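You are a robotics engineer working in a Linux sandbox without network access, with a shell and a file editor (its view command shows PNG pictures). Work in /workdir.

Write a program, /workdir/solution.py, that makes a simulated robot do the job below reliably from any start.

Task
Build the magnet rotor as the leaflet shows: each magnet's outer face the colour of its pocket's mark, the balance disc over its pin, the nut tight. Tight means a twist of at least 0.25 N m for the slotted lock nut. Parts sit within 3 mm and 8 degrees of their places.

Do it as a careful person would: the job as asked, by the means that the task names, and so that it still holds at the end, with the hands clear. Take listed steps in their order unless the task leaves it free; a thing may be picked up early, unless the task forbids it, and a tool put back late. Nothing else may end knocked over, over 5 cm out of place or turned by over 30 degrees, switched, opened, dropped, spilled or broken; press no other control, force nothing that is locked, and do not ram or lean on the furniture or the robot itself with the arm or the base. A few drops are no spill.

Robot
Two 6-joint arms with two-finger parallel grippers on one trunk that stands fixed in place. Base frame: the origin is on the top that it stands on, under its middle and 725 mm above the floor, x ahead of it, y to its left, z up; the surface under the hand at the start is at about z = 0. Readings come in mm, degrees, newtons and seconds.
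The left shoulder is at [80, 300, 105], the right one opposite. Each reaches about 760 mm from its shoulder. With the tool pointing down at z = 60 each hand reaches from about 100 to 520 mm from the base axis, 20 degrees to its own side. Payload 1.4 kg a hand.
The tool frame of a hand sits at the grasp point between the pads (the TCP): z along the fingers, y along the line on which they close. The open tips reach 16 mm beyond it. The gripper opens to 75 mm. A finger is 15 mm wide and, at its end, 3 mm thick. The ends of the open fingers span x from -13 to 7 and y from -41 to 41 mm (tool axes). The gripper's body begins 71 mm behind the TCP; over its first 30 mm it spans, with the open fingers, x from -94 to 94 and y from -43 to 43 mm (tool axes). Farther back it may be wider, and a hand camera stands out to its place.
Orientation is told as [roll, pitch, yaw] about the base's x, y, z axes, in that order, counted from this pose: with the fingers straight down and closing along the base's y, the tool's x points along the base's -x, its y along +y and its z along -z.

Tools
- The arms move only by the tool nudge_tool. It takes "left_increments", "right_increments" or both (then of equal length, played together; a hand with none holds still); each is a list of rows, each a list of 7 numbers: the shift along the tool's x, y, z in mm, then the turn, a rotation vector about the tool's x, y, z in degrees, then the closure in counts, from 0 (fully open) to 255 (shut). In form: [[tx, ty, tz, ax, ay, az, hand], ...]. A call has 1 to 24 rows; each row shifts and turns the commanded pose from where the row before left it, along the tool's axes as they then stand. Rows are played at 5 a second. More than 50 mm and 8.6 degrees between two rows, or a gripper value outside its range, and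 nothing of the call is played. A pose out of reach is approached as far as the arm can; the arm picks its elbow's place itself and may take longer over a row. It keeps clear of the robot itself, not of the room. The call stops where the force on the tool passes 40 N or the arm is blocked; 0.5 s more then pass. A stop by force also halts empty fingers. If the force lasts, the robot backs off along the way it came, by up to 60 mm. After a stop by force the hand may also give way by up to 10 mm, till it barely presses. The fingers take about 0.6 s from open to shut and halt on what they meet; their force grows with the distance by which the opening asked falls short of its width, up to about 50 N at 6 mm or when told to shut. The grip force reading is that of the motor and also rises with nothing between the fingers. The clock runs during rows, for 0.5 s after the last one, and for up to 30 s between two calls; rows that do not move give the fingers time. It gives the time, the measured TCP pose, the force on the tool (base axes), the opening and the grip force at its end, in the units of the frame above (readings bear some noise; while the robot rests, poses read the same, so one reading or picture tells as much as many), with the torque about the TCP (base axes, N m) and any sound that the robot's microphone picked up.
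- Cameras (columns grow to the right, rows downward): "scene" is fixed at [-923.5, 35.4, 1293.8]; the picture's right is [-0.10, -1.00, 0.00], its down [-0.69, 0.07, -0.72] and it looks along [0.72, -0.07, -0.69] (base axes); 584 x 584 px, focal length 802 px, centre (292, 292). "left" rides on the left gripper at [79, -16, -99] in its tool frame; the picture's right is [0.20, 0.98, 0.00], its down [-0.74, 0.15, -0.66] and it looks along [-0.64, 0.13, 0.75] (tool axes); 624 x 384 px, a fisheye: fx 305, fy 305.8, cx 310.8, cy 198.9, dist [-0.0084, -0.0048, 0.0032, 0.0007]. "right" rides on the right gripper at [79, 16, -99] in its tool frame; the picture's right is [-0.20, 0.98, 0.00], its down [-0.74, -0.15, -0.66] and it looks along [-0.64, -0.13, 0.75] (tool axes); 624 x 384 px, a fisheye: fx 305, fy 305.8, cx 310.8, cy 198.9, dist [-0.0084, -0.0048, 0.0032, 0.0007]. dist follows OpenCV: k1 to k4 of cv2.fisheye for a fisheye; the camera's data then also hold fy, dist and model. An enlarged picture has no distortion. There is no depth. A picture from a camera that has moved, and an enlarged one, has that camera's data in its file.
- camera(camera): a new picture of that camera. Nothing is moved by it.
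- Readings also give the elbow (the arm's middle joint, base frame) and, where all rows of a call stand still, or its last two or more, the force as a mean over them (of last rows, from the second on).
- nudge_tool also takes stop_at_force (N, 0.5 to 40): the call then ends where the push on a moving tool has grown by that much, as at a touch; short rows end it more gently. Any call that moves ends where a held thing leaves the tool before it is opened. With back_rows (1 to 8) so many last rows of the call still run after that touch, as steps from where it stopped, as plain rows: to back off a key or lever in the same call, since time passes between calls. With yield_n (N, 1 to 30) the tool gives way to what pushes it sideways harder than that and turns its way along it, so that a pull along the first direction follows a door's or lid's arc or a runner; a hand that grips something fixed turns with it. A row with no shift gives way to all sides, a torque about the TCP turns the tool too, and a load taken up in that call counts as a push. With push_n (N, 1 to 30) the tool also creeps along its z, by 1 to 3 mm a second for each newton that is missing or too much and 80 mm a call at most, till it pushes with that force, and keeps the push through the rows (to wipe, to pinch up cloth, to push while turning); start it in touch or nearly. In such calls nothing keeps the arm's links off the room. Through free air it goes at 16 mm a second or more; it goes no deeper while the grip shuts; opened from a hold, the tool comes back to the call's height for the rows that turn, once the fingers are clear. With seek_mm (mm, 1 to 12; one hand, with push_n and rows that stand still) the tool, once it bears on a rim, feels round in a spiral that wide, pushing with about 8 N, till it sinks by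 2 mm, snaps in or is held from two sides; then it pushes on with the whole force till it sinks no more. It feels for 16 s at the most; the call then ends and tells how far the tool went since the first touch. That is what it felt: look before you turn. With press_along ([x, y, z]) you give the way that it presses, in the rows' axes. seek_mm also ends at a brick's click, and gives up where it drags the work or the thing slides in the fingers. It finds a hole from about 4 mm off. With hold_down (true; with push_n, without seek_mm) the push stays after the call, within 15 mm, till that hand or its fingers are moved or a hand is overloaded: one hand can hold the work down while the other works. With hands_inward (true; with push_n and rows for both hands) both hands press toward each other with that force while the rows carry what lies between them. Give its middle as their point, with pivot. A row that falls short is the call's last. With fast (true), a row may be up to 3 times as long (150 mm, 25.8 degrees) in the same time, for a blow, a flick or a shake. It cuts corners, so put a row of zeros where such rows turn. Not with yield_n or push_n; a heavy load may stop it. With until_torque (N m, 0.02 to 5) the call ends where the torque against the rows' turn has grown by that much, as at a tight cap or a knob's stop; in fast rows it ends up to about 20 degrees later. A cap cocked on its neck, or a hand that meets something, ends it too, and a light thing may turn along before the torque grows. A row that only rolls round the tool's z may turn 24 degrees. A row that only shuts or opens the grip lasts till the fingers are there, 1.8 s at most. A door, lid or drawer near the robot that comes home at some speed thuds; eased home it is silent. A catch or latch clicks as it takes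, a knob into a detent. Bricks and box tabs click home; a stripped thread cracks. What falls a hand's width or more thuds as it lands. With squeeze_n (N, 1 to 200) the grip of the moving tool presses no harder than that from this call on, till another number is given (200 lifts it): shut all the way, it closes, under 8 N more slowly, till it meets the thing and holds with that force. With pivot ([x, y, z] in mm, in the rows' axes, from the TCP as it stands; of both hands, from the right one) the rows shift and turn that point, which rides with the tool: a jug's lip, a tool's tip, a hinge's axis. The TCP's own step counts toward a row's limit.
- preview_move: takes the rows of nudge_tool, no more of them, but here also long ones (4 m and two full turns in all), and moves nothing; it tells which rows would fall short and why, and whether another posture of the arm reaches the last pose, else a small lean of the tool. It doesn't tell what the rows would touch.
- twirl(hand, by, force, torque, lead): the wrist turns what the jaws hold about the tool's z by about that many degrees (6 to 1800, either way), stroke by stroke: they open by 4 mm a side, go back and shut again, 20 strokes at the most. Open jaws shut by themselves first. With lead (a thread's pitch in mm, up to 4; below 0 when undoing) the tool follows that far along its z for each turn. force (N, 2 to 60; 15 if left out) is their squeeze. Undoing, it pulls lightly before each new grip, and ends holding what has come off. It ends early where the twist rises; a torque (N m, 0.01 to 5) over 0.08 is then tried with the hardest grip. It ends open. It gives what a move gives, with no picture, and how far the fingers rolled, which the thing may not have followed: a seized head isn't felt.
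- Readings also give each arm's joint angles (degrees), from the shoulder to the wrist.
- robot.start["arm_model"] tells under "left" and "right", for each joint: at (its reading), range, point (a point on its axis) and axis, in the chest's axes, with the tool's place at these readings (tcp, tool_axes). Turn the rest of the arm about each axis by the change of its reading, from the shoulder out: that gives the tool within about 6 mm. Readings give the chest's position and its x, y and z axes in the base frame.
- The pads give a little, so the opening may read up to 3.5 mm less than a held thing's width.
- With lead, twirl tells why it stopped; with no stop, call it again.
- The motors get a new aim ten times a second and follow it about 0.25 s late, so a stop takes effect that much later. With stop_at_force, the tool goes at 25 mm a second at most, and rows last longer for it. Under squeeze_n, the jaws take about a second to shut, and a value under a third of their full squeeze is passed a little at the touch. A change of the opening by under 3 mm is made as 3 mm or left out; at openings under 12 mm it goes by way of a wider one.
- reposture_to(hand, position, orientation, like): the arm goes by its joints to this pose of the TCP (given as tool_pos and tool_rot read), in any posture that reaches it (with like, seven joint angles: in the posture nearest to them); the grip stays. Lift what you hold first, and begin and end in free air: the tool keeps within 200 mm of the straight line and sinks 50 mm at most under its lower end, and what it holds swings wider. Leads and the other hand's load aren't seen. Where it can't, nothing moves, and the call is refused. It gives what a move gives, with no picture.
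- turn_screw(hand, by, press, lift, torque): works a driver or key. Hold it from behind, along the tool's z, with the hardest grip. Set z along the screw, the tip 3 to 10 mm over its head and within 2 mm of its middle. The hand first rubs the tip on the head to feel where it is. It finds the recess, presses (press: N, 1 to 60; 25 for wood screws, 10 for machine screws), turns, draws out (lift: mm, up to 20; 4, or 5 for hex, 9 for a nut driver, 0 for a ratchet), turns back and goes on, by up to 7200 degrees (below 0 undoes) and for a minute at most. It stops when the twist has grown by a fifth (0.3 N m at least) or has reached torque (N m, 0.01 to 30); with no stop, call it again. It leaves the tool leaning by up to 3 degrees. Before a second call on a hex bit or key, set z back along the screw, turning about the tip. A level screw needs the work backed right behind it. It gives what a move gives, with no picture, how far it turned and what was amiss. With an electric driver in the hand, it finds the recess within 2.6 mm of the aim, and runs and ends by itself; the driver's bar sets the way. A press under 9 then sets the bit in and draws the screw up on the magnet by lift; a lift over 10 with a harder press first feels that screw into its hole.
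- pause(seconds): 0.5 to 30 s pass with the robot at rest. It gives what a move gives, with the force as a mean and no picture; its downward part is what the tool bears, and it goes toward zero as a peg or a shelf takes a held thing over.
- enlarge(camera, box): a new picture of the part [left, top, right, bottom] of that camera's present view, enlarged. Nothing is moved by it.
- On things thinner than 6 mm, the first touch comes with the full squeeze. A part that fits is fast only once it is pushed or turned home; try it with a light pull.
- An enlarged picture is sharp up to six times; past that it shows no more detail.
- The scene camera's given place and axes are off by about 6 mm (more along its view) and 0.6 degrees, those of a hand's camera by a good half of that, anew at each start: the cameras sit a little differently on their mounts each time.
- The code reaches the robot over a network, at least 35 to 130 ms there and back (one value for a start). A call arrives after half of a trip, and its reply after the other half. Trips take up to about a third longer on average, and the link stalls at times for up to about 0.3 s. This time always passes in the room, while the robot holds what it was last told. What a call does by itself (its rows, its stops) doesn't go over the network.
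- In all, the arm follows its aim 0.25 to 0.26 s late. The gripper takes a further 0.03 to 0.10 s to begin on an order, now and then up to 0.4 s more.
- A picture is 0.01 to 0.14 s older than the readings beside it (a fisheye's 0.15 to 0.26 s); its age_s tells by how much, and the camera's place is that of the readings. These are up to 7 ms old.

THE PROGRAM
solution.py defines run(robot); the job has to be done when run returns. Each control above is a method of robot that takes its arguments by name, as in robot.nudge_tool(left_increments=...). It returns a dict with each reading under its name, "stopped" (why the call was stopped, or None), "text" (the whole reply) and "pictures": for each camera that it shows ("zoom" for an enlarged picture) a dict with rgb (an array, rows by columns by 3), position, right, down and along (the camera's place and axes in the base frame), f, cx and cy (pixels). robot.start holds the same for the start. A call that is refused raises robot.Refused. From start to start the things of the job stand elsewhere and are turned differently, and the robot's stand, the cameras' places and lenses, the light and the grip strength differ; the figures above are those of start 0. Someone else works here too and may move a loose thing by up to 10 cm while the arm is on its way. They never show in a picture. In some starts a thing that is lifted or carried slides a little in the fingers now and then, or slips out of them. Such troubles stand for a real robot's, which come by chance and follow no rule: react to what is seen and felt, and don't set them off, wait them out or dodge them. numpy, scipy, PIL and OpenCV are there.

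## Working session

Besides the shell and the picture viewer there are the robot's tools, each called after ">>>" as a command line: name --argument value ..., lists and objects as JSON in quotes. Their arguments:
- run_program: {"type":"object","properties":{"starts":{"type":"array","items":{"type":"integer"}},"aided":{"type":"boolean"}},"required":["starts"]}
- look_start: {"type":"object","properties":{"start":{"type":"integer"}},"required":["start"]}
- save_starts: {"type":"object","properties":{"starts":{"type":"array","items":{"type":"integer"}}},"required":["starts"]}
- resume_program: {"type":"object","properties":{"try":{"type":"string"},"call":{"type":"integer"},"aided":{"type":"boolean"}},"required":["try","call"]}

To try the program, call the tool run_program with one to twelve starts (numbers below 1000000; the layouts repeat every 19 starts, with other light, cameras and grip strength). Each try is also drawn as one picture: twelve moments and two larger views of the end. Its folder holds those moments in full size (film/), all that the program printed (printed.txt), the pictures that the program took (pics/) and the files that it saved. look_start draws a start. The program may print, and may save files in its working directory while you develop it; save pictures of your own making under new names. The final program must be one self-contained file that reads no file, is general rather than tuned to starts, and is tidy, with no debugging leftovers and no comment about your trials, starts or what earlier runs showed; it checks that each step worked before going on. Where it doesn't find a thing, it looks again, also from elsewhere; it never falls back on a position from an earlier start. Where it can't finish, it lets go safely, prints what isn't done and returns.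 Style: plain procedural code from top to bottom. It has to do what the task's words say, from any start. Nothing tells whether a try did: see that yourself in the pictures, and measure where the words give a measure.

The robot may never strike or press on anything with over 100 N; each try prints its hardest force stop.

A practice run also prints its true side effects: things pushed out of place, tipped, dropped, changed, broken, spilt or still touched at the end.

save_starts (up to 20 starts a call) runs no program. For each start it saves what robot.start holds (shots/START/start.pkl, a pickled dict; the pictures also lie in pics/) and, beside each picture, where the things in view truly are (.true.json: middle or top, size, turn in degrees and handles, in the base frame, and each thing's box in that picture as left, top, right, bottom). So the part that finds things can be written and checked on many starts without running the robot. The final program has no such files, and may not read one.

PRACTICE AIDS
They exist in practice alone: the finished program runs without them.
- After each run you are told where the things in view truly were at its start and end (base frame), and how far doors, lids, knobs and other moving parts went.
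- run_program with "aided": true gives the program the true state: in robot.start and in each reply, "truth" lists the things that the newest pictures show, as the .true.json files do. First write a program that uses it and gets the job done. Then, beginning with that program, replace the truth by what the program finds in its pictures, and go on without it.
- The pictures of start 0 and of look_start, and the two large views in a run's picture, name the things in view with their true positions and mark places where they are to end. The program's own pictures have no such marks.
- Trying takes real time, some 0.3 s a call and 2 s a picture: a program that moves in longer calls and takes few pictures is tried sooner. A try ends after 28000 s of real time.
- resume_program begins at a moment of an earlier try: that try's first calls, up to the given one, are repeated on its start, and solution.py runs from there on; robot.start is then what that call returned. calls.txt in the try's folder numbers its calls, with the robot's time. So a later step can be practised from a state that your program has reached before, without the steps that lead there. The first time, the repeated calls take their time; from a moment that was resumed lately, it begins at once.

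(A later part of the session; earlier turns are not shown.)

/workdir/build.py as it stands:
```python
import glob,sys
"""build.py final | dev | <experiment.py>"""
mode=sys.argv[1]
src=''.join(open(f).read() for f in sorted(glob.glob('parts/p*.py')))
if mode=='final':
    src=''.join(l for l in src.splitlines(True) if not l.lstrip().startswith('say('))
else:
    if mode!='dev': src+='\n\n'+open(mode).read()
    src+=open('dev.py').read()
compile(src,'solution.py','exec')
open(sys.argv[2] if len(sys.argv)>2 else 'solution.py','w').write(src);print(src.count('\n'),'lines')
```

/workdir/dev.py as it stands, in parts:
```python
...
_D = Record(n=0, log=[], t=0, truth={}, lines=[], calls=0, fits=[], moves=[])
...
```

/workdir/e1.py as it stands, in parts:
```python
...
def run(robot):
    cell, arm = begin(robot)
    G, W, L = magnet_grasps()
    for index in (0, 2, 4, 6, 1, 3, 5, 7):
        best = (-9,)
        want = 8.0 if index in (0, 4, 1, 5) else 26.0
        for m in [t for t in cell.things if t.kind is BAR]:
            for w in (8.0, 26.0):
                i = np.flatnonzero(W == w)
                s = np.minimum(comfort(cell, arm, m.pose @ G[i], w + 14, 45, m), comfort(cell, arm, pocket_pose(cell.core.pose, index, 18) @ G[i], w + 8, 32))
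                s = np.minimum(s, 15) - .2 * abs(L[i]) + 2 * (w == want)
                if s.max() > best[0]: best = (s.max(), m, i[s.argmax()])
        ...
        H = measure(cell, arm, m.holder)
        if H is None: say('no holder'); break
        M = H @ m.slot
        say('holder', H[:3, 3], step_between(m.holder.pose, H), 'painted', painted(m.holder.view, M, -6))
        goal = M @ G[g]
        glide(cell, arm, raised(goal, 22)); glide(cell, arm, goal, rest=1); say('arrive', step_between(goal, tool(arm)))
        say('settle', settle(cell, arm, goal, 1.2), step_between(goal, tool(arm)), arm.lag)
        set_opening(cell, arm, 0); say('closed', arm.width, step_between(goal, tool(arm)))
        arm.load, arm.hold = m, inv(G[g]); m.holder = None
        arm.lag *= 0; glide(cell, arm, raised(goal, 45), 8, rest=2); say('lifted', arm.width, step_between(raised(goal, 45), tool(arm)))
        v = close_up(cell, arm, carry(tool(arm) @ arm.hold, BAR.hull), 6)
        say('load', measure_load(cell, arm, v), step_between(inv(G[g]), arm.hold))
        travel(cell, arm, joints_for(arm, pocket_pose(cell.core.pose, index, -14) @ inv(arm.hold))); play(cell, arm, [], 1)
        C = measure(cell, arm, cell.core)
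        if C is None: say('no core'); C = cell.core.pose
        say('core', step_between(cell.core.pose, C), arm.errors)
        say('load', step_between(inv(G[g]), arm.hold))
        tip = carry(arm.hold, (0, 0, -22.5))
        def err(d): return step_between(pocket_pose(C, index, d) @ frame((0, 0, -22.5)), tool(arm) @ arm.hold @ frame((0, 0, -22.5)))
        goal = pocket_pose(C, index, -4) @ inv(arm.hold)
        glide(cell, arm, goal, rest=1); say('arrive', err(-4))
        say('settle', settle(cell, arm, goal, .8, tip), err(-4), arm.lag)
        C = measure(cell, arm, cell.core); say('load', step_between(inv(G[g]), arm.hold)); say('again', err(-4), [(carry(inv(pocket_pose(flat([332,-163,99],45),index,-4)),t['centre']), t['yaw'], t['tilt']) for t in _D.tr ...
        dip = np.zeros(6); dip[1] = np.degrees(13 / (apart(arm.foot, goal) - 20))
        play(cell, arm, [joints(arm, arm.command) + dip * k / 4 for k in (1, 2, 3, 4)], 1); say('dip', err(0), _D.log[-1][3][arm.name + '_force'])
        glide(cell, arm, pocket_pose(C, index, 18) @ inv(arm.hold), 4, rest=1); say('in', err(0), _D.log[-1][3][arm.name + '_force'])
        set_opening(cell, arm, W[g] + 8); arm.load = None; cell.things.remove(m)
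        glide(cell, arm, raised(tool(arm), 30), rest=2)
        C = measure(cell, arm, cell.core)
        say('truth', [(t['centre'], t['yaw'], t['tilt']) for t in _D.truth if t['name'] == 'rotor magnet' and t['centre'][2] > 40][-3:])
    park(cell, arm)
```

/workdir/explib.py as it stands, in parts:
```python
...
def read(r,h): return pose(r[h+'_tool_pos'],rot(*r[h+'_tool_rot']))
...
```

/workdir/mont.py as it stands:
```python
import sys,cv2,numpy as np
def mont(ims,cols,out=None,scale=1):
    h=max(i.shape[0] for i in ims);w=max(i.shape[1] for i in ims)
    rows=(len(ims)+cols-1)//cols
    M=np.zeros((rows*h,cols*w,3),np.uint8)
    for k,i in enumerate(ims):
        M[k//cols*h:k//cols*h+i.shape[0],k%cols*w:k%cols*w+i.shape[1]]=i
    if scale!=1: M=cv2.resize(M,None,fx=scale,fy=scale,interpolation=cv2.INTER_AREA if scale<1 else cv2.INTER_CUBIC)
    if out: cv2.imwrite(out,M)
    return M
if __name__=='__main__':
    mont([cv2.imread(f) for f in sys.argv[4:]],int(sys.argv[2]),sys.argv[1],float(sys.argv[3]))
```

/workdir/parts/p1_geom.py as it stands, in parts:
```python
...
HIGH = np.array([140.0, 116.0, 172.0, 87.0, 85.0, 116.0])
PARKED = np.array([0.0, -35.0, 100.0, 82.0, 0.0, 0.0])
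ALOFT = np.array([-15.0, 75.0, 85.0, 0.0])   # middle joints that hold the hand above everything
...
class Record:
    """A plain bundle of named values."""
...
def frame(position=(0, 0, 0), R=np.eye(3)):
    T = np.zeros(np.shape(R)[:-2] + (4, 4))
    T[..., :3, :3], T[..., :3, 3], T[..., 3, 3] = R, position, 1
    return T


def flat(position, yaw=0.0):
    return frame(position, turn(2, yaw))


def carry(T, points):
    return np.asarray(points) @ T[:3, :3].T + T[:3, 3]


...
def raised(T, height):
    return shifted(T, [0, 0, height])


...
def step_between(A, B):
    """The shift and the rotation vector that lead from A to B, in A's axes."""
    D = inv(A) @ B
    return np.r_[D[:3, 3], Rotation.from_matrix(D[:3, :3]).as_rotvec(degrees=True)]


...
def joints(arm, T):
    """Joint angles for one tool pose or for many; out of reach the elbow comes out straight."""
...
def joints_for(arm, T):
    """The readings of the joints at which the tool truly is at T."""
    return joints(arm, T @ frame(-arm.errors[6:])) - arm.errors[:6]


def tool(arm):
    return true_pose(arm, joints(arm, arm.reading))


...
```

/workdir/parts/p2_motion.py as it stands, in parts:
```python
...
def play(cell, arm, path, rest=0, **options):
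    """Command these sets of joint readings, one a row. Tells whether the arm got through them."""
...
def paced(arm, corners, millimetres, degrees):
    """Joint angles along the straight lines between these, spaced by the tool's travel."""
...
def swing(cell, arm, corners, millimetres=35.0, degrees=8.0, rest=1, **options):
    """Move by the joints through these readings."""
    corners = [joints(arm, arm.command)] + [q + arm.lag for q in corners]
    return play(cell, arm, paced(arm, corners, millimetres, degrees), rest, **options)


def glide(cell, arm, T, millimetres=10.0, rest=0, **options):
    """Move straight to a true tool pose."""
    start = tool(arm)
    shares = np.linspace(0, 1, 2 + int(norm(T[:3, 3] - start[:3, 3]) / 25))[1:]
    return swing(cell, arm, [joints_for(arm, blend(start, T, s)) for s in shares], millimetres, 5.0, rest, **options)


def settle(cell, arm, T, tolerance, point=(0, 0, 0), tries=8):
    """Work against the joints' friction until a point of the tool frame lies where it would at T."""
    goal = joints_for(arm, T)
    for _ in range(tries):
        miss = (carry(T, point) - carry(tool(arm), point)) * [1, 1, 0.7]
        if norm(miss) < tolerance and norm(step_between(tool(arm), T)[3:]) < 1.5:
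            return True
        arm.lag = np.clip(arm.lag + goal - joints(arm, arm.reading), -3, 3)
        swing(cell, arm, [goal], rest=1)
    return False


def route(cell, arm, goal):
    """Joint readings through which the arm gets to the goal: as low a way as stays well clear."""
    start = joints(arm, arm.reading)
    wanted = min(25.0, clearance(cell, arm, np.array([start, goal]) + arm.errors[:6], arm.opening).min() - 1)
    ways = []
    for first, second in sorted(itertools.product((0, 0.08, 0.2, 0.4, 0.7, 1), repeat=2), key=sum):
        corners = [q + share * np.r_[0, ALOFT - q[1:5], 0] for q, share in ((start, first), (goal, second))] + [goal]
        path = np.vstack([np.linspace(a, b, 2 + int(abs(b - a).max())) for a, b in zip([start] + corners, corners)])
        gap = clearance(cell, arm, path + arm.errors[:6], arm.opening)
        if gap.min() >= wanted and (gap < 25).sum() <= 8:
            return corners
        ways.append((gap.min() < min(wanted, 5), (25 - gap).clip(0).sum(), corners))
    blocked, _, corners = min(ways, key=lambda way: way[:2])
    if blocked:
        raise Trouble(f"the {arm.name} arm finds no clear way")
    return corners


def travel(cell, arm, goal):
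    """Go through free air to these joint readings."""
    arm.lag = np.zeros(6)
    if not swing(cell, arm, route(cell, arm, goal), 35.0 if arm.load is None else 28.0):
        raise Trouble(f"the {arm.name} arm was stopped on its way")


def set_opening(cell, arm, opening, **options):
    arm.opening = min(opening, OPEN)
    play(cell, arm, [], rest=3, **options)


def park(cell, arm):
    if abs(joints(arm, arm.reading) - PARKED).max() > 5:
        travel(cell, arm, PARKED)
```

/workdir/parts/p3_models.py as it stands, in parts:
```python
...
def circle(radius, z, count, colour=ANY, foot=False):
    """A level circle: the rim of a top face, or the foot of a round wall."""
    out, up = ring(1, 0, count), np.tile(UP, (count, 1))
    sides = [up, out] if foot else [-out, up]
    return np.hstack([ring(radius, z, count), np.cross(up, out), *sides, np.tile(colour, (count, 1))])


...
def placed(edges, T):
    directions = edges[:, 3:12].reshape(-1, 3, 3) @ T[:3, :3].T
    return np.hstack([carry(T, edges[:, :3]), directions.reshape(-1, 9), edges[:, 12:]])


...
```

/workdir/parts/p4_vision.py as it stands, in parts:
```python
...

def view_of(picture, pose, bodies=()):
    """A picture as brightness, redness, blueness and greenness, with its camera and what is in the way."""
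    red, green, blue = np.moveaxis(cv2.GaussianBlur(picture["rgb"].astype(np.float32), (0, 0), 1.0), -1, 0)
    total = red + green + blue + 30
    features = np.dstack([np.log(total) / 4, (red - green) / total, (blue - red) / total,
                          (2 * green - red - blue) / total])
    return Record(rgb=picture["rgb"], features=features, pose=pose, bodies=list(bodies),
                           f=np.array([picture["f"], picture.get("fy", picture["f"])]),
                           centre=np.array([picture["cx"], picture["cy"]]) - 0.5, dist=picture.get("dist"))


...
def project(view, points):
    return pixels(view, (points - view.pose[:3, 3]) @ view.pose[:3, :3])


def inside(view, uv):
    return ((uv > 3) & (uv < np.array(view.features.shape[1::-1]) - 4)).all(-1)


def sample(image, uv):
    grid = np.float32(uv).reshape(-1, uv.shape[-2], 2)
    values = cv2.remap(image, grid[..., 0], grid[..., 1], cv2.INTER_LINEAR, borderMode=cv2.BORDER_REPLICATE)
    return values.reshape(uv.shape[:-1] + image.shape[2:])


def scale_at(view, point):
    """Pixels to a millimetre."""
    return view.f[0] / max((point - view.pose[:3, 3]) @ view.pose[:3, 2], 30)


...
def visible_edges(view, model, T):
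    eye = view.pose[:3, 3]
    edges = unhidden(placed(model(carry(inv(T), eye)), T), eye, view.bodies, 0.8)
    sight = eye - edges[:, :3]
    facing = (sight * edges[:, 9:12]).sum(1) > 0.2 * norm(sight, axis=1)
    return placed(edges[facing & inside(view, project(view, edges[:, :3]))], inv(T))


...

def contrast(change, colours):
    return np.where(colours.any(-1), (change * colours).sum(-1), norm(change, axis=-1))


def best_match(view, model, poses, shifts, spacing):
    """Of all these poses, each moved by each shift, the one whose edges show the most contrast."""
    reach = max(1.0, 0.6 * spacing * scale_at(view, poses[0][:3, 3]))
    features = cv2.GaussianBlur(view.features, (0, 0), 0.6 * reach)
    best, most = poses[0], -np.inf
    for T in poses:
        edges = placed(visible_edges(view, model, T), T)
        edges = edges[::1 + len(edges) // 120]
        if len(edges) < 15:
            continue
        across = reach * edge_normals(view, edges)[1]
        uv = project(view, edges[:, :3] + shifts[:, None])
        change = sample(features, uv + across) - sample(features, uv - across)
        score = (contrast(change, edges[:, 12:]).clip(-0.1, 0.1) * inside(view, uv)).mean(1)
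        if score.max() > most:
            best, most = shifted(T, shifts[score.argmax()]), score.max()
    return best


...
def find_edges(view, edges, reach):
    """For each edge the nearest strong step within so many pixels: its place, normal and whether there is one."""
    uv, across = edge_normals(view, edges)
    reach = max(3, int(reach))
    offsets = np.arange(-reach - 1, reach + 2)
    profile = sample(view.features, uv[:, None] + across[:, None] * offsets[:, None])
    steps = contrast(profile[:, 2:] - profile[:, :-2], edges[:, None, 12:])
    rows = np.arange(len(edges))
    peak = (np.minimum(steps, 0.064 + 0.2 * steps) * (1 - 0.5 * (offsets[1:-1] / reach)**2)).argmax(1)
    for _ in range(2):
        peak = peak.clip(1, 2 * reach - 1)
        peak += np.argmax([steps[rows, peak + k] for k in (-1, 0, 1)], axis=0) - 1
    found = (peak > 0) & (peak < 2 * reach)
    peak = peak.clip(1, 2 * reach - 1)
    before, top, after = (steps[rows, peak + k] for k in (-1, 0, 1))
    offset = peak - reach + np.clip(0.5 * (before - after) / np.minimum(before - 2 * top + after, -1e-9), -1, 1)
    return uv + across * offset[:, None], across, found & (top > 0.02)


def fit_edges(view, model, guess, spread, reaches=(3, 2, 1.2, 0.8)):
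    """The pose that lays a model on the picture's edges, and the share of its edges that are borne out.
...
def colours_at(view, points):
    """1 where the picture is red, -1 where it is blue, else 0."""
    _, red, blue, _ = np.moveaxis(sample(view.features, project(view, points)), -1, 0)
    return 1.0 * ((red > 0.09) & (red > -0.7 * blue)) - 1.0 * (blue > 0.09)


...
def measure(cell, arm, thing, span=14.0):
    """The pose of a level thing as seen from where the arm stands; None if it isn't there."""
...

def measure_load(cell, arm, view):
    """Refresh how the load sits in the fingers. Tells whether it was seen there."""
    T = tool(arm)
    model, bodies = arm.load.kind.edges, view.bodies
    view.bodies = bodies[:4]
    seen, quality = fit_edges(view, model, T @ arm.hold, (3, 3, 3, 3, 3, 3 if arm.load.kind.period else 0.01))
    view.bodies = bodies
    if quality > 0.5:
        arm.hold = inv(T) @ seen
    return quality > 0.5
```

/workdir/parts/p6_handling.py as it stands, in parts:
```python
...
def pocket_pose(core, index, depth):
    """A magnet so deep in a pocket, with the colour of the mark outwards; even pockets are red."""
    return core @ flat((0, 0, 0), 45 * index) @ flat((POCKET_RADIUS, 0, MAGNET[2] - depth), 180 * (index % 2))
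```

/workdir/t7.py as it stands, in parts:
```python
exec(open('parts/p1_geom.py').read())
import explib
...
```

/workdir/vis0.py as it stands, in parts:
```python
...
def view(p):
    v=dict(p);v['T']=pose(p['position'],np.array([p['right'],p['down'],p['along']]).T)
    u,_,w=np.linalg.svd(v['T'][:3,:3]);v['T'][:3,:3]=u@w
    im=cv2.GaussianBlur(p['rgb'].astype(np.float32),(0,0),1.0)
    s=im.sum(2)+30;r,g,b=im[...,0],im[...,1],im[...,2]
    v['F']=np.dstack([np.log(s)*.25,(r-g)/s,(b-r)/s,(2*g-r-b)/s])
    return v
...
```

```bash
cd /workdir && grep -v '] fit' runs/012_start8/dev.txt | grep -v -e 'load True' -e lifted -e truth| cut -c1-170 | tail -n +7
```

```text
[19 24] === pocket 0 score 15.00 w 8.00 lean -10 [ 386.4 -292.    27. ]
[22 29] holder [ 366.6 -332.5    0. ] [ 0.   0.   0.  -0.3  0.   0. ] painted 0.92
[24 32] arrive [ 0.2 -0.6 -5.4  0.6 -0.5 -0.2]
[25 34] settle True [-0.2  0.3 -0.2  0.1 -0.  -0.2] [-0.1  0.7  0.3 -0.3  0.2 -0.2]
[26 35] closed 7.00 [-0.   0.2  0.5 -0.   0.1 -0.2]
[31 43] core [ 0.   0.  -0.4  0.6  0.  -0. ] [-0.   0.5 -0.5  1.6 -0.7 -1.9  1.1 -0.  -0.5]
[31 43] load [ 0.  -0.4  1.   0.5  0.   0.1]
[32 45] arrive [-1.6 -0.4  0.3  0.2  0.2 -0.5]
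[40 54] settle False [-0.8 -0.4 -0.3 -0.   0.2 -0.1] [-0.1 -0.3 -0.9  0.4 -0.5 -0.1]
[41 54] load [ 0.  -0.4  0.9 -0.2 -0.   0.1]
[41 54] again [-0.3  0.7 -1.  -0.8  0.1  0.3] [(array([ 0.5,  2.1, -2.5]), 45.0, 0)]
[42 56] dip [ 0.9  0.9  0.4 -0.7  0.7  0.4] [-2.5, -2.3, 1.3]
[43 58] in [  0.1  -1.5 -15.5  -0.7   0.1  -0.1] [0.3, 0.8, -1.5]
[46 61] === pocket 2 score 16.00 w 26.00 lean -5 [210.1  18.1  27. ]
[50 70] holder [245.7  23.2   1. ] [ 0.   0.   1.  -0.6 -0.4 -0. ] painted 0.82
[52 74] arrive [-1.2  1.  -5.4 -0.6  0.  -0.3]
[53 75] settle True [-0.2 -0.5  1.  -0.  -0.1  0.1] [ 0.3  0.7  0.4 -0.5  0.1 -0.5]
[54 76] closed 25.30 [ 0.1  0.4  1.3 -0.2 -0.1  0.1]
[60 87] core [ 0.   0.  -0.2  0.4 -0.   0. ] [-0.   0.6 -0.6  1.5 -1.  -2.1  1.1 -0.3 -0.2]
[60 87] load [-1.3 -0.1  1.7 -0.2 -0.5  0.2]
[61 89] arrive [ 3.   1.5  1.9 -0.3 -0.7  0.2]
[62 90] settle True [ 0.   0.7  0.3 -0.2 -0.1  0. ] [-0.1  0.7 -0.1 -0.2 -0.7 -0.1]
[63 90] load [-2.2  0.3  2.7 -0.2  0.3 -0.1]
[63 90] again [-1.1  1.2  1.2 -0.3  0.7 -0.3] [(array([ 0.5,  0.7, -0.5]), 135.0, 1)]
[64 92] dip [ -1.2   1.5 -10.1   3.    1.   -0.2] [-1.4, -1.9, -1.6]
[65 94] in [ -1.5   0.8 -22.2   1.6   0.9  -0.1] [1.8, 3.3, 0.7]
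[68 97] === pocket 4 score 16.00 w 8.00 lean 5 [237.5 -16.1  27. ]
[71 102] holder [247.8  21.8   0.7] [ 0.   0.   0.7  0.3 -0.3  0. ] painted 1.00
[73 106] arrive [-1.7  0.1 -3.4 -0.1 -0.8  0.1]
[74 107] settle True [-0.1  0.2  0.8  0.1 -0.2  0. ] [ 0.   0.7 -0.   0.2  0.1  0.1]
[75 108] closed 7.40 [0.2 0.1 1.1 0.1 0.  0. ]
[80 118] core [ 0.   0.  -2.1 -0.6  1.   0. ] [ 0.3  0.7 -0.7  1.5 -1.  -2.2  1.1 -0.  -0.5]
[80 118] load [-0.1 -0.5  0.7  0.5  0.5  0.9]
[81 120] arrive [ 2.6 -0.7  3.2  0.   0.3  0.1]
[87 126] settle True [ 0.3  0.1 -0.3  0.  -0.1  0. ] [ 0.1 -0.5 -1.   0.6 -0.2 -0. ]
[88 126] load [-0.1 -0.8  0.9  0.2  0.5  1. ]
[88 126] again [ 0.8  1.3 -0.5 -0.2 -0.2 -0.3] [(array([ 0.5,  2.1, -1.5]), -136.0, 1)]
[89 128] dip [ 0.8  1.  -0.  -0.7 -1.3 -0.1] [-3.6, -1.4, 1.1]
[90 130] in [ 0.3  0.8 -0.6  0.6  1.3 -0.1] [2.3, -0.2, 10.4]
[93 134] === pocket 6 score 16.00 w 26.00 lean -5 [253.2  64.1  27. ]
[96 139] holder [243.6  23.4  -0.7] [ 0.   0.  -0.7 -1.7 -1.1 -0. ] painted 1.00
[98 143] arrive [-0.   0.5 -7.1 -0.8  0.3  0. ]
[99 144] settle True [-0.2 -0.6  0.6 -0.1  0.1  0. ] [ 0.1  0.9  0.2 -0.3 -0.1 -0. ]
[100 145] closed 25.30 [ 0.1 -0.2  1.  -0.2  0.1  0. ]
[106 157] core [-0.  -0.  -0.3  0.3 -0.   0. ] [ 0.6  0.6 -0.4  1.3 -0.9 -2.1  0.6  0.1 -1.2]
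[106 157] load [ 2.2  0.4  3.2 -1.1 -1.   0.2]
[107 159] arrive [-2.8  0.3  2.6 -0.   0.3  0.5]
[113 165] settle True [ 0.4  0.1  0.7 -0.1  0.1 -0. ] [-0.3  0.7 -1.3  0.6 -0.6 -0. ]
[114 165] load [ 3.7 -0.2  5.6 -1.2 -0.6 -0.1]
[114 165] again [ 1.6 -0.1  3.  -0.2  0.5 -0.3] [(array([0.5, 0.7, 1.5]), -45.0, 0), (array([-50.4, -43.1, -16.5]), -136.0, 60)]
[115 168] dip [ 1.7 -0.7 -4.9 -2.5  1.1 -0.3] [-4.4, -1.5, -2.2]
[116 169] in [  0.6   0.4 -18.3  -1.    0.6  -0. ] [3.4, 1.7, 2.2]
[119 173] === pocket 1 score 16.00 w 8.00 lean 5 [283.3  26.   27. ]
[122 179] holder [243.1  25.5   1. ] [-0.  -0.   1.   0.6 -0.1  0. ] painted 1.00
[124 183] arrive [-0.9 -2.  -5.3 -0.2 -0.5 -0.4]
[125 184] settle True [-0.1 -0.5 -0.4 -0.  -0.   0.1] [ 0.3  0.7  0.2 -0.3 -0.1 -0.7]
[126 185] closed 7.40 [-0.2  0.   0.   0.  -0.1  0.5]
[131 192] core [-0.   0.  -0.7 -0.6  0.1  0. ] [ 0.6  0.5 -0.3  1.3 -0.9 -2.1  0.4  0.1 -1.3]
[131 192] load [ 0.1 -1.4 -0.8 -0.3  0.6  0. ]
[132 194] arrive [ 0.8 -1.5 -2.2 -0.7 -0.1  0.3]
[135 198] settle True [ 0.   0.3  1.   0.2  0.  -0.1] [ 0.2 -1.  -0.1 -0.2 -0.1 -0.3]
[136 198] load [-0.  -1.  -1.2 -0.7  0.6  1.4]
[136 198] again [ 1.8  1.7 -0.2 -0.3  0.1  1.1] [(array([ 70. , -35. , -16.5]), -136.0, 60), (array([2. , 3. , 0.5]), -90.0, 1)]
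[137 200] dip [ 1.1  2.1 -0.9 -0.9 -0.2  1.1] [-3.0, -2.7, -0.9]
[138 201] in [ 0.5  2.2 -1.9  1.7  1.3 -0. ] [4.2, 1.0, 9.5]
[141 205] === pocket 3 score 16.00 w 26.00 lean 5 [ 355.2 -369.4   27. ]
[144 210] holder [ 369.5 -332.    -1.4] [ 0.  -0.  -1.4 -1.1 -0.8 -0. ] painted 1.00
[146 213] arrive [-1.1 -0.6 -5.3 -0.6 -0.2 -0.3]
[154 222] settle False [ 0.9 -0.3  0.5  0.1  0.3 -0.2] [ 0.1 -0.3 -0.3 -0.1  0.5  0.2]
[155 223] closed 25.30 [ 0.7  0.7  0.4 -0.3  0.3  0. ]
[160 231] core [ 0.   0.  -0.3 -0.5  0.2  0. ] [ 0.3  0.4 -0.1  1.2 -0.7 -2.   0.   0.  -1.8]
[160 231] load [-1.5  0.   1.7  0.4 -1.3  0.6]
[161 233] arrive [ 1.9  0.8  3.4  0.8 -0.5 -0.1]
[169 242] settle False [ 0.2  0.  -1.1 -0.2  0.1 -0.1] [-0.  -0.6  0.2  1.8 -0.5  0.4]
[170 242] load [-2.4  0.6  2.5  0.8 -0.8  0.8]
[170 242] again [ 0.4  2.  -0.9  0.3  0.3 -0.1] [(array([  9. , -27. , -16.5]), -133.0, 59), (array([ 38. ,  44. , -16.5]), -90.0, 66), (array([ 3. ,  1. , -2.5]), 0.0, 1
[171 244] dip [-0.   2.2  0.4  0.1  1.3  0.1] [-2.5, -1.2, 1.7]
[172 245] in [ 0.8  2.8 -0.1  1.7 -1.7  0.1] [2.3, 0.9, 12.5]
[175 249] === pocket 5 score 16.00 w 8.00 lean 5 [ 329.4 -332.    27. ]
[178 253] holder [ 369.7 -332.8    0.2] [ 0.   0.   0.2  0.1 -0.4  0. ] painted 1.00
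[180 256] arrive [-0.4 -0.8 -4.4  0.4 -0.1  0.3]
[181 258] settle True [-0.2 -0.3  0.3  0.4 -0.1 -0. ] [-0.   0.5  0.5 -0.6  0.3  0.3]
[182 259] closed 7.40 [ 0.4 -0.   1.6 -0.1 -0.1 -0.1]
[187 265] core [ 0.   0.  -1.3 -0.4  0.3  0. ] [-0.2  0.4 -0.1  1.2 -0.6 -1.9 -0.1  0.1 -1.8]
[187 265] load [-0.5 -0.6 -0.  -0.1 -0.1  0. ]
[188 267] arrive [-1.1  0.7 -0.3  0.7 -0.2  0.3]
[192 272] settle True [ 0.3 -0.5 -0.4 -0.1  0.  -0.1] [ 0.4 -0.8 -0.1  0.3 -0.1 -0.2]
[193 272] load [-0.4 -0.9 -0.3 -0.5 -0.2  0.5]
[193 272] again [ 0.3 -0.9 -1.2 -0.5  0.1  0.5] [(array([ 16. ,  36. , -16.5]), -134.0, 60), (array([ 88. ,   6. , -16.5]), -90.0, 66), (array([ 1. , -1. ,  0.5]), 91.0, 
[194 274] dip [ 0.6 -0.  -4.6  1.   0.6  0.5] [-2.0, -1.5, -0.9]
[195 276] in [ -0.1  -0.3 -16.   -0.1   0.3   0.4] [5.1, 0.5, 1.8]
[198 279] === pocket 7 score 15.00 w 26.00 lean 10 [ 409.9 -335.6   27. ]
[201 284] holder [ 370.  -335.5   -0.8] [-0.  -0.  -0.8 -0.8  0.9  0. ] painted 0.75
[203 287] arrive [-1.3  2.3 -5.5 -0.8 -0.3 -0.2]
[206 290] settle True [ 0.3 -0.3  1.6  0.1  0.1 -0.2] [-0.   0.1  0.3 -0.1 -0.3 -0.6]
[207 292] closed 25.00 [ 0.1 -0.   1.6  0.   0.1 -0.1]
[212 299] core [ 0.   0.  -0.8 -0.5 -0.  -0. ] [-0.3  0.4 -0.1  1.1 -0.5 -1.8 -0.2  0.  -2. ]
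[212 299] load [ 1.   0.6  0.6 -0.7  1.   0.6]
[213 301] arrive [-1.4  0.7  2.5 -0.1 -0.2 -0.4]
[216 304] settle True [ 0.5  0.  -0.4  0.1 -0.2  0.3] [ 0.5 -1.  -0.2  0.3 -0.4 -0.3]
[217 304] load [ 1.8  0.3  1.1 -0.9  0.1  0.8]
[217 304] again [ 1.4 -0.4 -0.7 -0.  -0.9  0.5] [(array([ 80. ,  28. , -16.5]), -134.0, 60), (array([ 50. , -44. , -16.5]), -90.0, 66), (array([89. , -3. , -5.5]), 10.0, 
[218 306] dip [ 1.7 -1.3 -1.4  0.4 -1.6  0.6] [-3.6, -1.4, -1.7]
[219 308] in [ -0.2  -0.7 -15.7   0.2  -0.    0.3] [5.7, 2.6, 2.1]
```

```bash
cd /workdir
cat > t11.py <<'E'
import pickle,sys,numpy as np
np.set_printoptions(precision=2,suppress=True,linewidth=170)
log,fits,moves=pickle.load(open(sys.argv[1]+'/dev.pkl','rb'))
for j in range(6):
    rows=[]
    for c,name,q0,r0,path,q1,r1,rest,load in moves:
        if len(path)<2 or rest<1: continue
        P=np.vstack([q0,path])[:,j]
        d=P[-1]-P[max(0,len(P)-5)]
        if abs(d)>2.5 and abs(r1-q1).max()<2.5 and np.all(np.diff(P[max(0,len(P)-5):])*d>=0): rows.append((np.sign(d),q1[j]-r1[j],load is not None))
    R=np.array(rows)
    print(j,*[f'dir{s:+d} n{(R[:,0]==s).sum()} {R[R[:,0]==s,1].mean():.2f}±{R[R[:,0]==s,1].std():.2f}' for s in(1,-1)])
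for c,name,q0,r0,path,q1,r1,rest,load in moves:
    if 32<=c<=43 or 161<=c<=171: print(c,'dcmd',q1-q0,'dread',r1-r0,'lag',q1-r1)
E
python3 t11.py runs/012_start8; grep -n 'fit' runs/012_start8/dev.txt | awk '{print $1,$4,$6}' | tr '\n' ' ' | cut -c1-1500
```

```text
0 dir+1 n8 0.18±0.18 dir-1 n8 -0.26±0.15
1 dir+1 n16 0.73±0.39 dir-1 n11 -0.13±0.79
2 dir+1 n31 0.46±0.54 dir-1 n22 -0.89±0.30
3 dir+1 n19 0.60±0.21 dir-1 n32 -0.46±0.39
4 dir+1 n4 0.66±0.30 dir-1 n2 -0.71±0.05
5 dir+1 n8 0.32±0.18 dir-1 n9 -0.41±0.29
32 dcmd [ 0.15 -0.72  3.44 -2.77  0.59  0.53] dread [-0.   -0.04  3.32 -2.67  0.07  0.59] lag [ 0.22 -0.01  0.15 -0.38 -0.23  0.27]
33 dcmd [ 0.22 -0.01  0.15 -0.38 -0.23  0.27] dread [-0.    0.03 -0.01 -0.08  0.01  0.41] lag [ 0.44 -0.05  0.32 -0.68 -0.48  0.13]
34 dcmd [ 0.22 -0.04  0.17 -0.3  -0.25 -0.14] dread [ 0.47  0.03 -0.06 -0.26 -0.18 -0.12] lag [ 0.19 -0.11  0.54 -0.73 -0.55  0.11]
35 dcmd [-0.25 -0.06  0.23 -0.04 -0.07 -0.02] dread [-0.12  0.    0.51 -0.34 -0.01  0.09] lag [ 0.06 -0.18  0.26 -0.43 -0.6   0.  ]
36 dcmd [-0.13 -0.07 -0.29  0.29 -0.05 -0.11] dread [-0.05  0.   -0.    0.01 -0.   -0.05] lag [-0.02 -0.25 -0.03 -0.15 -0.66 -0.05]
37 dcmd [-0.08 -0.07 -0.28  0.28 -0.05 -0.06] dread [ 0.03 -0.02  0.01  0.01 -0.1  -0.03] lag [-0.13 -0.3  -0.32  0.13 -0.61 -0.08]
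38 dcmd [-0.12 -0.05 -0.29  0.28  0.05 -0.03] dread [-0.12 -0.02 -0.02  0.04  0.    0.02] lag [-0.13 -0.32 -0.6   0.36 -0.56 -0.13]
39 dcmd [ 0.01 -0.02 -0.28  0.24  0.05 -0.05] dread [ 0.01 -0.05  0.01  0.24 -0.02 -0.04] lag [-0.13 -0.3  -0.88  0.36 -0.5  -0.13]
40 dcmd [-0.    0.02 -0.29 -0.    0.07 -0.01] dread [-0.05  0.05 -0.24  0.1   0.01 -0.04] lag [-0.09 -0.32 -0.93  0.26 -0.44 -0.1 ]
42 dcmd [-0.    2.29  0.    0.    0.    0.  ] dread [ 0.02  0.86 -0.51  0.24  0.05  0.08] lag [-0.11  1.11 -0.42  0.02 -0.49 -0.18]
43 dcmd [-0.59 -2.32  4.66 -4.6   0.71  0.25] dread [-0.42 -0.7   4.49 -4.37  0.05 -0.08] lag [-0.27 -0.51 -0.25 -0.21  0.17  0.15]
161 dcmd [ 0.27  0.26  2.3  -2.13 -0.52 -0.45] dread [-0.06  0.13  2.53 -2.48 -0.35  0.05] lag [ 0.39  0.4   0.39  0.06 -0.5  -0.3 ]
162 dcmd [ 0.39  0.4   0.39  0.06 -0.5  -0.3 ] dread [ 0.23  0.38  0.28 -0.2  -0.23 -0.15] lag [ 0.55  0.43  0.5   0.33 -0.77 -0.45]
163 dcmd [ 0.16  0.03  0.11  0.26 -0.27 -0.15] dread [ 0.19  0.18  0.11 -0.06 -0.22 -0.  ] lag [ 0.51  0.27  0.5   0.65 -0.82 -0.59]
164 dcmd [-0.04 -0.15 -0.    0.33 -0.05 -0.15] dread [ 0.01  0.06  0.01  0.06 -0.04 -0.01] lag [ 0.46  0.06  0.49  0.92 -0.82 -0.73]
165 dcmd [-0.05 -0.21 -0.01  0.26 -0.01 -0.13] dread [-0.04 -0.05  0.08 -0.01 -0.03 -0.36] lag [ 0.46 -0.1   0.4   1.19 -0.8  -0.5 ]
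166 dcmd [-0.   -0.16 -0.09  0.28  0.02  0.22] dread [ 0.17  0.02 -0.02  0.06 -0.1  -0.17] lag [ 0.28 -0.28  0.33  1.42 -0.68 -0.11]
167 dcmd [-0.18 -0.18 -0.07  0.22  0.12  0.4 ] dread [-0.01 -0.05  0.03  0.02  0.01  0.11] lag [ 0.11 -0.41  0.23  1.62 -0.56  0.18]
168 dcmd [-0.17 -0.13 -0.1   0.21  0.12  0.29] dread [-0.05  0.04 -0.03  0.08  0.05  0.05] lag [-0.01 -0.58  0.16  1.75 -0.5   0.42]
169 dcmd [-0.12 -0.17 -0.07  0.13  0.07  0.24] dread [-0.04  0.01 -0.01  0.05 -0.09  0.04] lag [-0.08 -0.76  0.11  1.83 -0.35  0.62]
171 dcmd [-0.    3.05  0.    0.    0.    0.  ] dread [-0.12  0.96 -0.31  0.32  0.3   0.29] lag [ 0.04  1.33  0.41  1.51 -0.65  0.33]
1:[3 1 1.00 3:[6 2 0.82 5:[10 3 0.96 7:[13 4 0.81 9:[16 5 0.91 11:[19 6 0.82 14:[22 7 0.95 20:[28 8 1.00 22:[31 9 1.00 23:[31 10 0.94 28:[41 11 0.97 29:[41 12 0.92 34:[46 13 0.92 37:[50 14 0.96 43:[56 15 0.92 45:[60 16 0.99 46:[60 17 0.96 51:[63 18 0.93 52:[63 19 0.92 57:[68 20 0.89 60:[71 21 0.94 66:[77 22 0.90 68:[80 23 0.94 69:[80 24 0.90 74:[88 25 0.94 75:[88 26 0.89 80:[93 27 0.88 83:[96 28 0.58 89:[102 29 0.92 91:[106 30 0.90 92:[106 31 0.86 97:[114 32 0.93 98:[114 33 0.89 103:[119 34 0.84 106:[122 35 0.95 112:[128 36 0.84 114:[131 37 0.93 115:[131 38 0.81 120:[136 39 0.93 121:[136 40 0.77 126:[141 41 0.81 129:[144 42 0.99 135:[157 43 0.83 137:[160 44 0.86 138:[160 45 0.78 143:[170 46 0.71 144:[170 47 0.80 149:[175 48 0.78 152:[178 49 0.97 158:[184 50 0.86 160:[187 51 0.86 161:[187 52 0.68 166:[193 53 0.86 167:[193 54 0.65 172:[198 55 0.70 175:[201 56 0.81 181:[209 57 0.84 183:[212 58 0.84 184:[212 59 0.72 189:[217 60 0.74 190:[217 61 0.68 195:[222 62 0.73 
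```

```bash
cd /workdir && python3 - <<'E'
s=open('parts/p4_vision.py').read()
a=s.index('def view_of');b=s.index('    return Record(rgb=')
s=s[:a]+'''def view_of(picture, pose, bodies=()):
    """A picture as brightness, redness, blueness and greenness, with its camera and what is in the way."""
    red, green, blue = np.moveaxis(cv2.GaussianBlur(picture["rgb"].astype(np.float32), (0, 0), 1.0), -1, 0)
    features = np.dstack([red + green + blue + 30, 4 * (red - green), 4 * (blue - red), 4 * (2 * green - red - blue)])
'''+s[b:]
s=s.replace('''def contrast(change, colours):
    return np.where(colours.any(-1), (change * colours).sum(-1), norm(change, axis=-1))
''','''def contrast(change, colours, brightness):
    return np.where(colours.any(-1), (change * colours).sum(-1), norm(change, axis=-1)) / (4 * brightness)
''')
s=s.replace('''        change = sample(features, uv + across) - sample(features, uv - across)
        score = (contrast(change, edges[:, 12:]).clip(-0.1, 0.1) * inside(view, uv)).mean(1)
''','''        inner, outer = sample(features, uv + across), sample(features, uv - across)
        steps = contrast(inner - outer, edges[:, 12:], (inner + outer)[..., 0] / 2)
        score = (steps.clip(-0.1, 0.1) * inside(view, uv)).mean(1)
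''')
s=s.replace("steps = contrast(profile[:, 2:] - profile[:, :-2], edges[:, None, 12:])","steps = contrast(profile[:, 2:] - profile[:, :-2], edges[:, None, 12:], profile[..., 0].mean(1, keepdims=True))")
s=s.replace('''    _, red, blue, _ = np.moveaxis(sample(view.features, project(view, points)), -1, 0)
''','''    values = sample(view.features, project(view, points))
    red, blue = (values[..., channel] / (4 * values[..., 0]) for channel in (1, 2))
''')
open('parts/p4_vision.py','w').write(s)
E
cat > off.py <<'E'
"""offline helpers: load the program as a module, reload views of a run"""
import subprocess,pickle,glob,json,cv2,numpy as np,importlib,sys,os
src=''.join(open(f).read() for f in sorted(glob.glob('/workdir/parts/p*.py')))
exec(compile(src,'prog','exec'))
def say(*a): print(*[f'{x:.2f}' if isinstance(x,(float,np.floating)) else x for x in a])
np.set_printoptions(precision=2,suppress=True,linewidth=200)
from mont import mont
def load_fits(run):
    log,fits,moves=pickle.load(open(run+'/dev.pkl','rb'))[:3]
    calls=[c for c,n,k,r in log if n in('enlarge','camera')]
    files=sorted((f for f in glob.glob(run+'/pics/*.png') if not os.path.basename(f).startswith('000')),key=lambda f:int(os.path.basename(f).split('_')[0]))
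    return log,fits,dict(zip(calls,files))
def fit_view(f,files):
    c=max(k for k in files if k<=f['call']);p=json.load(open(files[c][:-4]+'.json'));p['rgb']=cv2.imread(files[c])[:,:,::-1].copy()
    return view_of(p,f['pose'],f['bodies'])
def overlay(view,model,T,s=1,crop=False):
    im=cv2.resize(np.ascontiguousarray(view.rgb[:,:,::-1]),None,fx=s,fy=s,interpolation=cv2.INTER_CUBIC);E=placed(visible_edges(view,model,T),T)
    if len(E)<3: return im
    sc=scale_at(view,T[:3,3]);seen,across,found=find_edges(view,E,.8*sc);uv=project(view,E[:,:3])
    for p,g in zip(uv,found&(norm(seen-uv,axis=1)<max(.5*sc,1))):
        cv2.circle(im,tuple(int(round(x)) for x in (p+.5)*s-.5),1,(0,255,0) if g else (255,0,255),-1)
    if crop:
        m=(uv.max(0)+uv.min(0))/2*s;h=int((uv.max(0)-uv.min(0)).max()*s*.6)
        im=cv2.getRectSubPix(im,(2*h,2*h),tuple(m));im=cv2.resize(im,(500,500))
    return im
E
cat > t12.py <<'E'
from off import *
log,fits,files=load_fits('runs/012_start8');print(len(files),list(files.items())[:3])
ims=[]
for n in (8,10,12,15,17,19,29,31,33,43,45,47):
    f=fits[n-1];v=fit_view(f,files)
    T,q=fit_edges(v,magnet_edges,f['T'],(3,3,3,3,3,3));T2,q2=fit_edges(v,magnet_edges,T,(30,30,30,30,30,30))
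    mount=inv(f['pose'])
    print(n,round(q,2),'cam-frame old',(mount@f['T'])[:3,3],'new',(mount@T)[:3,3],(mount@T2)[:3,3],step_between(T,T2)[3:])
    ims.append(overlay(v,magnet_edges,T2,2,True))
mont(ims[3:9],3,'tmp/a.png',1)
E
python3 t12.py
```

```text
47 [(3, 'runs/012_start8/pics/003_zoom.png'), (6, 'runs/012_start8/pics/007_zoom.png'), (7, 'runs/012_start8/pics/008_scene.png')]
8 0.95 cam-frame old [  0.87 -16.72 138.01] new [  0.86 -16.6  137.42] [  0.87 -16.58 137.26] [ 0.07 -0.01  0.02]
10 0.0 cam-frame old [ 45.35 -44.77 166.04] new [ 45.35 -44.77 166.04] [ 45.35 -44.77 166.04] [ 0. -0. -0.]
12 0.0 cam-frame old [ 44.42 -37.46 152.79] new [ 44.42 -37.46 152.79] [ 44.42 -37.46 152.79] [-0. -0. -0.]
15 0.92 cam-frame old [  0.35 -18.19 135.97] new [  0.4  -18.07 134.56] [  1.06 -17.34 127.93] [-0.6  -1.86 -0.56]
17 0.12 cam-frame old [-10.39 -79.33 139.88] new [-12.44 -77.34 140.71] [-10.93 -77.53 140.99] [-0.78  0.37 -8.26]
19 0.0 cam-frame old [ -9.11 -68.71 131.88] new [ -9.11 -68.71 131.88] [-11.42 -68.24 132.06] [ 0.03 -0.89 -0.42]
29 0.89 cam-frame old [  0.   -18.02 135.56] new [ -0.1  -17.95 134.68] [  0.83 -17.05 126.69] [ 1.29  2.29 -0.59]
31 0.0 cam-frame old [  8.94 -11.64 190.77] new [  8.94 -11.64 190.77] [  8.94 -11.64 190.77] [ 0.  0. -0.]
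33 0.0 cam-frame old [ 10.34   0.03 181.  ] new [ 10.34   0.03 181.  ] [ 10.34   0.03 181.  ] [ 0. -0. -0.]
43 0.83 cam-frame old [ -0.06 -20.03 134.19] new [ -0.04 -19.88 132.78] [  0.64 -19.2  126.97] [-0.96 -2.2  -0.81]
45 0.0 cam-frame old [  7.01 -18.96 193.28] new [  7.01 -18.96 193.28] [  7.01 -18.96 193.28] [ 0.  0. -0.]
47 0.02 cam-frame old [  7.79  -7.82 180.4 ] new [  7.97  -7.65 180.38] [  8.33  -7.24 180.34] [-0.    0.17  0.02]
```

View /workdir/tmp/a.png

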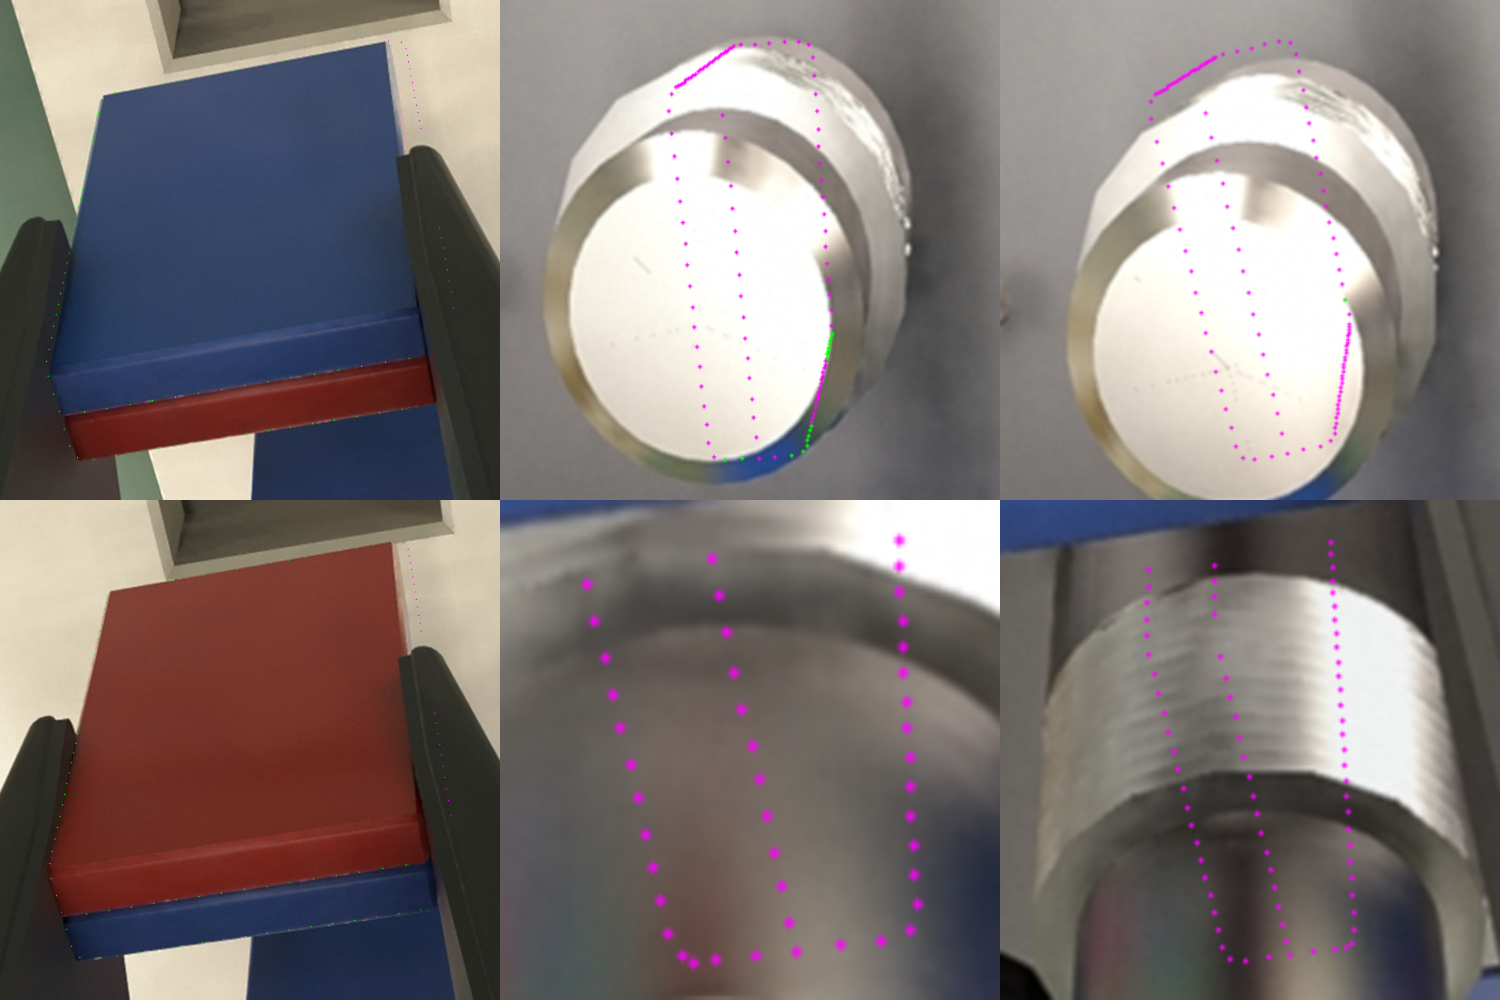

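```bash
cd /workdir && python3 - <<'E'
s=open('parts/p4_vision.py').read()
a=s.index('def measure_load')
s=s[:a]+'''def measure_load(cell, arm, view):
    """Refresh how the load sits in the fingers. Tells whether it was seen there.

    The pads leave it three ways to move: along the tool's x and z, and about its y.
    """
    T, hold = tool(arm), arm.gripped

    def model(eye):
        return placed(arm.load.kind.edges(carry(inv(hold), eye)), hold)

    bare = Record(**{**vars(view), "bodies": view.bodies[:4]})
    seen, quality = fit_edges(bare, model, T, (0.5, 0.1, 0.3, 0.1, 0.6, 0.1))
    if quality > 0.5:
        arm.hold = inv(T) @ seen @ hold
    return quality > 0.5
'''
open('parts/p4_vision.py','w').write(s)

s=open('parts/p2_motion.py').read()
s=s.replace('''    corners = [joints(arm, arm.command)] + [q + arm.lag for q in corners]
    return play(cell, arm, paced(arm, corners, millimetres, degrees), rest, **options)
''','''    aims, last = [joints(arm, arm.command)], joints(arm, arm.reading)
    for q in corners:
        going = abs(q - last) > 0.15
        arm.lag = np.where(going, SAG + FRICTION * np.sign(q - last), arm.lag)
        aims += [last + arm.lag + 0.1 * (q - last), q + arm.lag]
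        last = q
    return play(cell, arm, paced(arm, aims, millimetres, degrees), rest, **options)
''')
a=s.index('def settle');b=s.index('def route')
s=s[:a]+'''def settle(cell, arm, T, tolerance, point=(0, 0, 0), tries=6):
    """Work against the joints' friction until a point of the tool frame lies where it would at T."""
    goal = joints_for(arm, T)
    for _ in range(tries):
        miss = (carry(T, point) - carry(tool(arm), point)) * [1, 1, 0.7]
        if norm(miss) < tolerance and norm(step_between(tool(arm), T)[3:]) < 1.5:
            return True
        short = goal - joints(arm, arm.reading)
        pull = np.sign(short) * (joints(arm, arm.command) - joints(arm, arm.reading) - SAG)
        pull = np.where(abs(short) > 0.1, np.clip(pull, 0.6 * FRICTION, 3 * FRICTION), pull)
        arm.lag = SAG + np.sign(short) * pull
        play(cell, arm, [goal + arm.lag], rest=1)
    return False


'''+s[b:]
s=s.replace('''    arm.lag = np.zeros(6)
    if not swing''','''    if not swing''')
open('parts/p2_motion.py','w').write(s)
s=open('parts/p1_geom.py').read()
s=s.replace("PARKED = ","FRICTION = np.array([0.2, 0.5, 0.65, 0.5, 0.65, 0.35])   # degrees by which a joint trails its command\nSAG = np.array([0.0, 0.2, -0.2, 0.05, 0.0, 0.0])\nPARKED = ")
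open('parts/p1_geom.py','w').write(s)

s=open('e1.py').read()
open('ebase.py','w').write(s[:s.index('def run')])
a=s.index("        travel(cell, arm, joints_for(arm, pocket_pose")
s=s[:a].replace("for index in (0, 2, 4, 6, 1, 3, 5, 7):","for index in (4, 2):").replace("arm.load, arm.hold = m, inv(G[g]);","arm.load, arm.hold, arm.gripped = m, inv(G[g]), inv(tool(arm)) @ M; o = step_between(inv(G[g]), arm.gripped); arm.gripped = arm.hold = inv(G[g]) @ frame([0, 0, o[2]]);").replace("arm.lag *= 0; ","")+'''
        travel(cell, arm, joints_for(arm, pocket_pose(cell.core.pose, index, -14) @ inv(arm.hold))); play(cell, arm, [], 1)
        def err(d): return step_between(pocket_pose(C, index, d) @ frame((0, 0, -22.5)), tool(arm) @ arm.hold @ frame((0, 0, -22.5)))
        def tr(): return [(carry(inv(pocket_pose(flat([332.2,-162.5,99],45),index,0)),t['centre']), t['yaw'], t['tilt']) for t in _D.truth if t['name'] == 'rotor magnet' and t['centre'][2] > 90]
        C = measure(cell, arm, cell.core)
        for off in ((0, 0), (2.8, 0), (0, 2.8), (-2.5, -2.5), (0, -4)):
            tip = carry(arm.hold, (0, 0, -22.5))
            goal = pocket_pose(C, index, -4) @ frame([*off, 0]) @ inv(arm.hold)
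            say('--- off', off)
            glide(cell, arm, goal, rest=1); say('arrive', err(0))
            say('settle', settle(cell, arm, goal, .8, tip), err(0))
            C = measure(cell, arm, cell.core); say('seen', err(0), tr(), step_between(arm.gripped, arm.hold))
            down = -tool(arm)[2, :3]
            play(cell, arm, [], 3, push_n=8, seek_mm=5, press_along=down.tolist()); say('seek', err(0), _D.log[-1][3][arm.name + '_force'])
            arm.command = arm.reading
            C = measure(cell, arm, cell.core); say('seen', err(0), tr(), step_between(arm.gripped, arm.hold), [t['yaw'] for t in _D.truth if t['name'] == 'rotor core'])
            glide(cell, arm, raised(tool(arm), 8 - err(0)[2]), 5, rest=1); say('up', err(0))
        glide(cell, arm, pocket_pose(C, index, -4) @ inv(arm.hold), rest=1)
        play(cell, arm, [], 3, push_n=8, seek_mm=5, press_along=down.tolist()); arm.command = arm.reading
        set_opening(cell, arm, W[g] + 8); arm.load = None; cell.things.remove(m)
        glide(cell, arm, raised(tool(arm), 40), rest=2)
    park(cell, arm)
'''
open('e2.py','w').write(s)
E
python3 build.py e2.py
```

```text
997 lines
```

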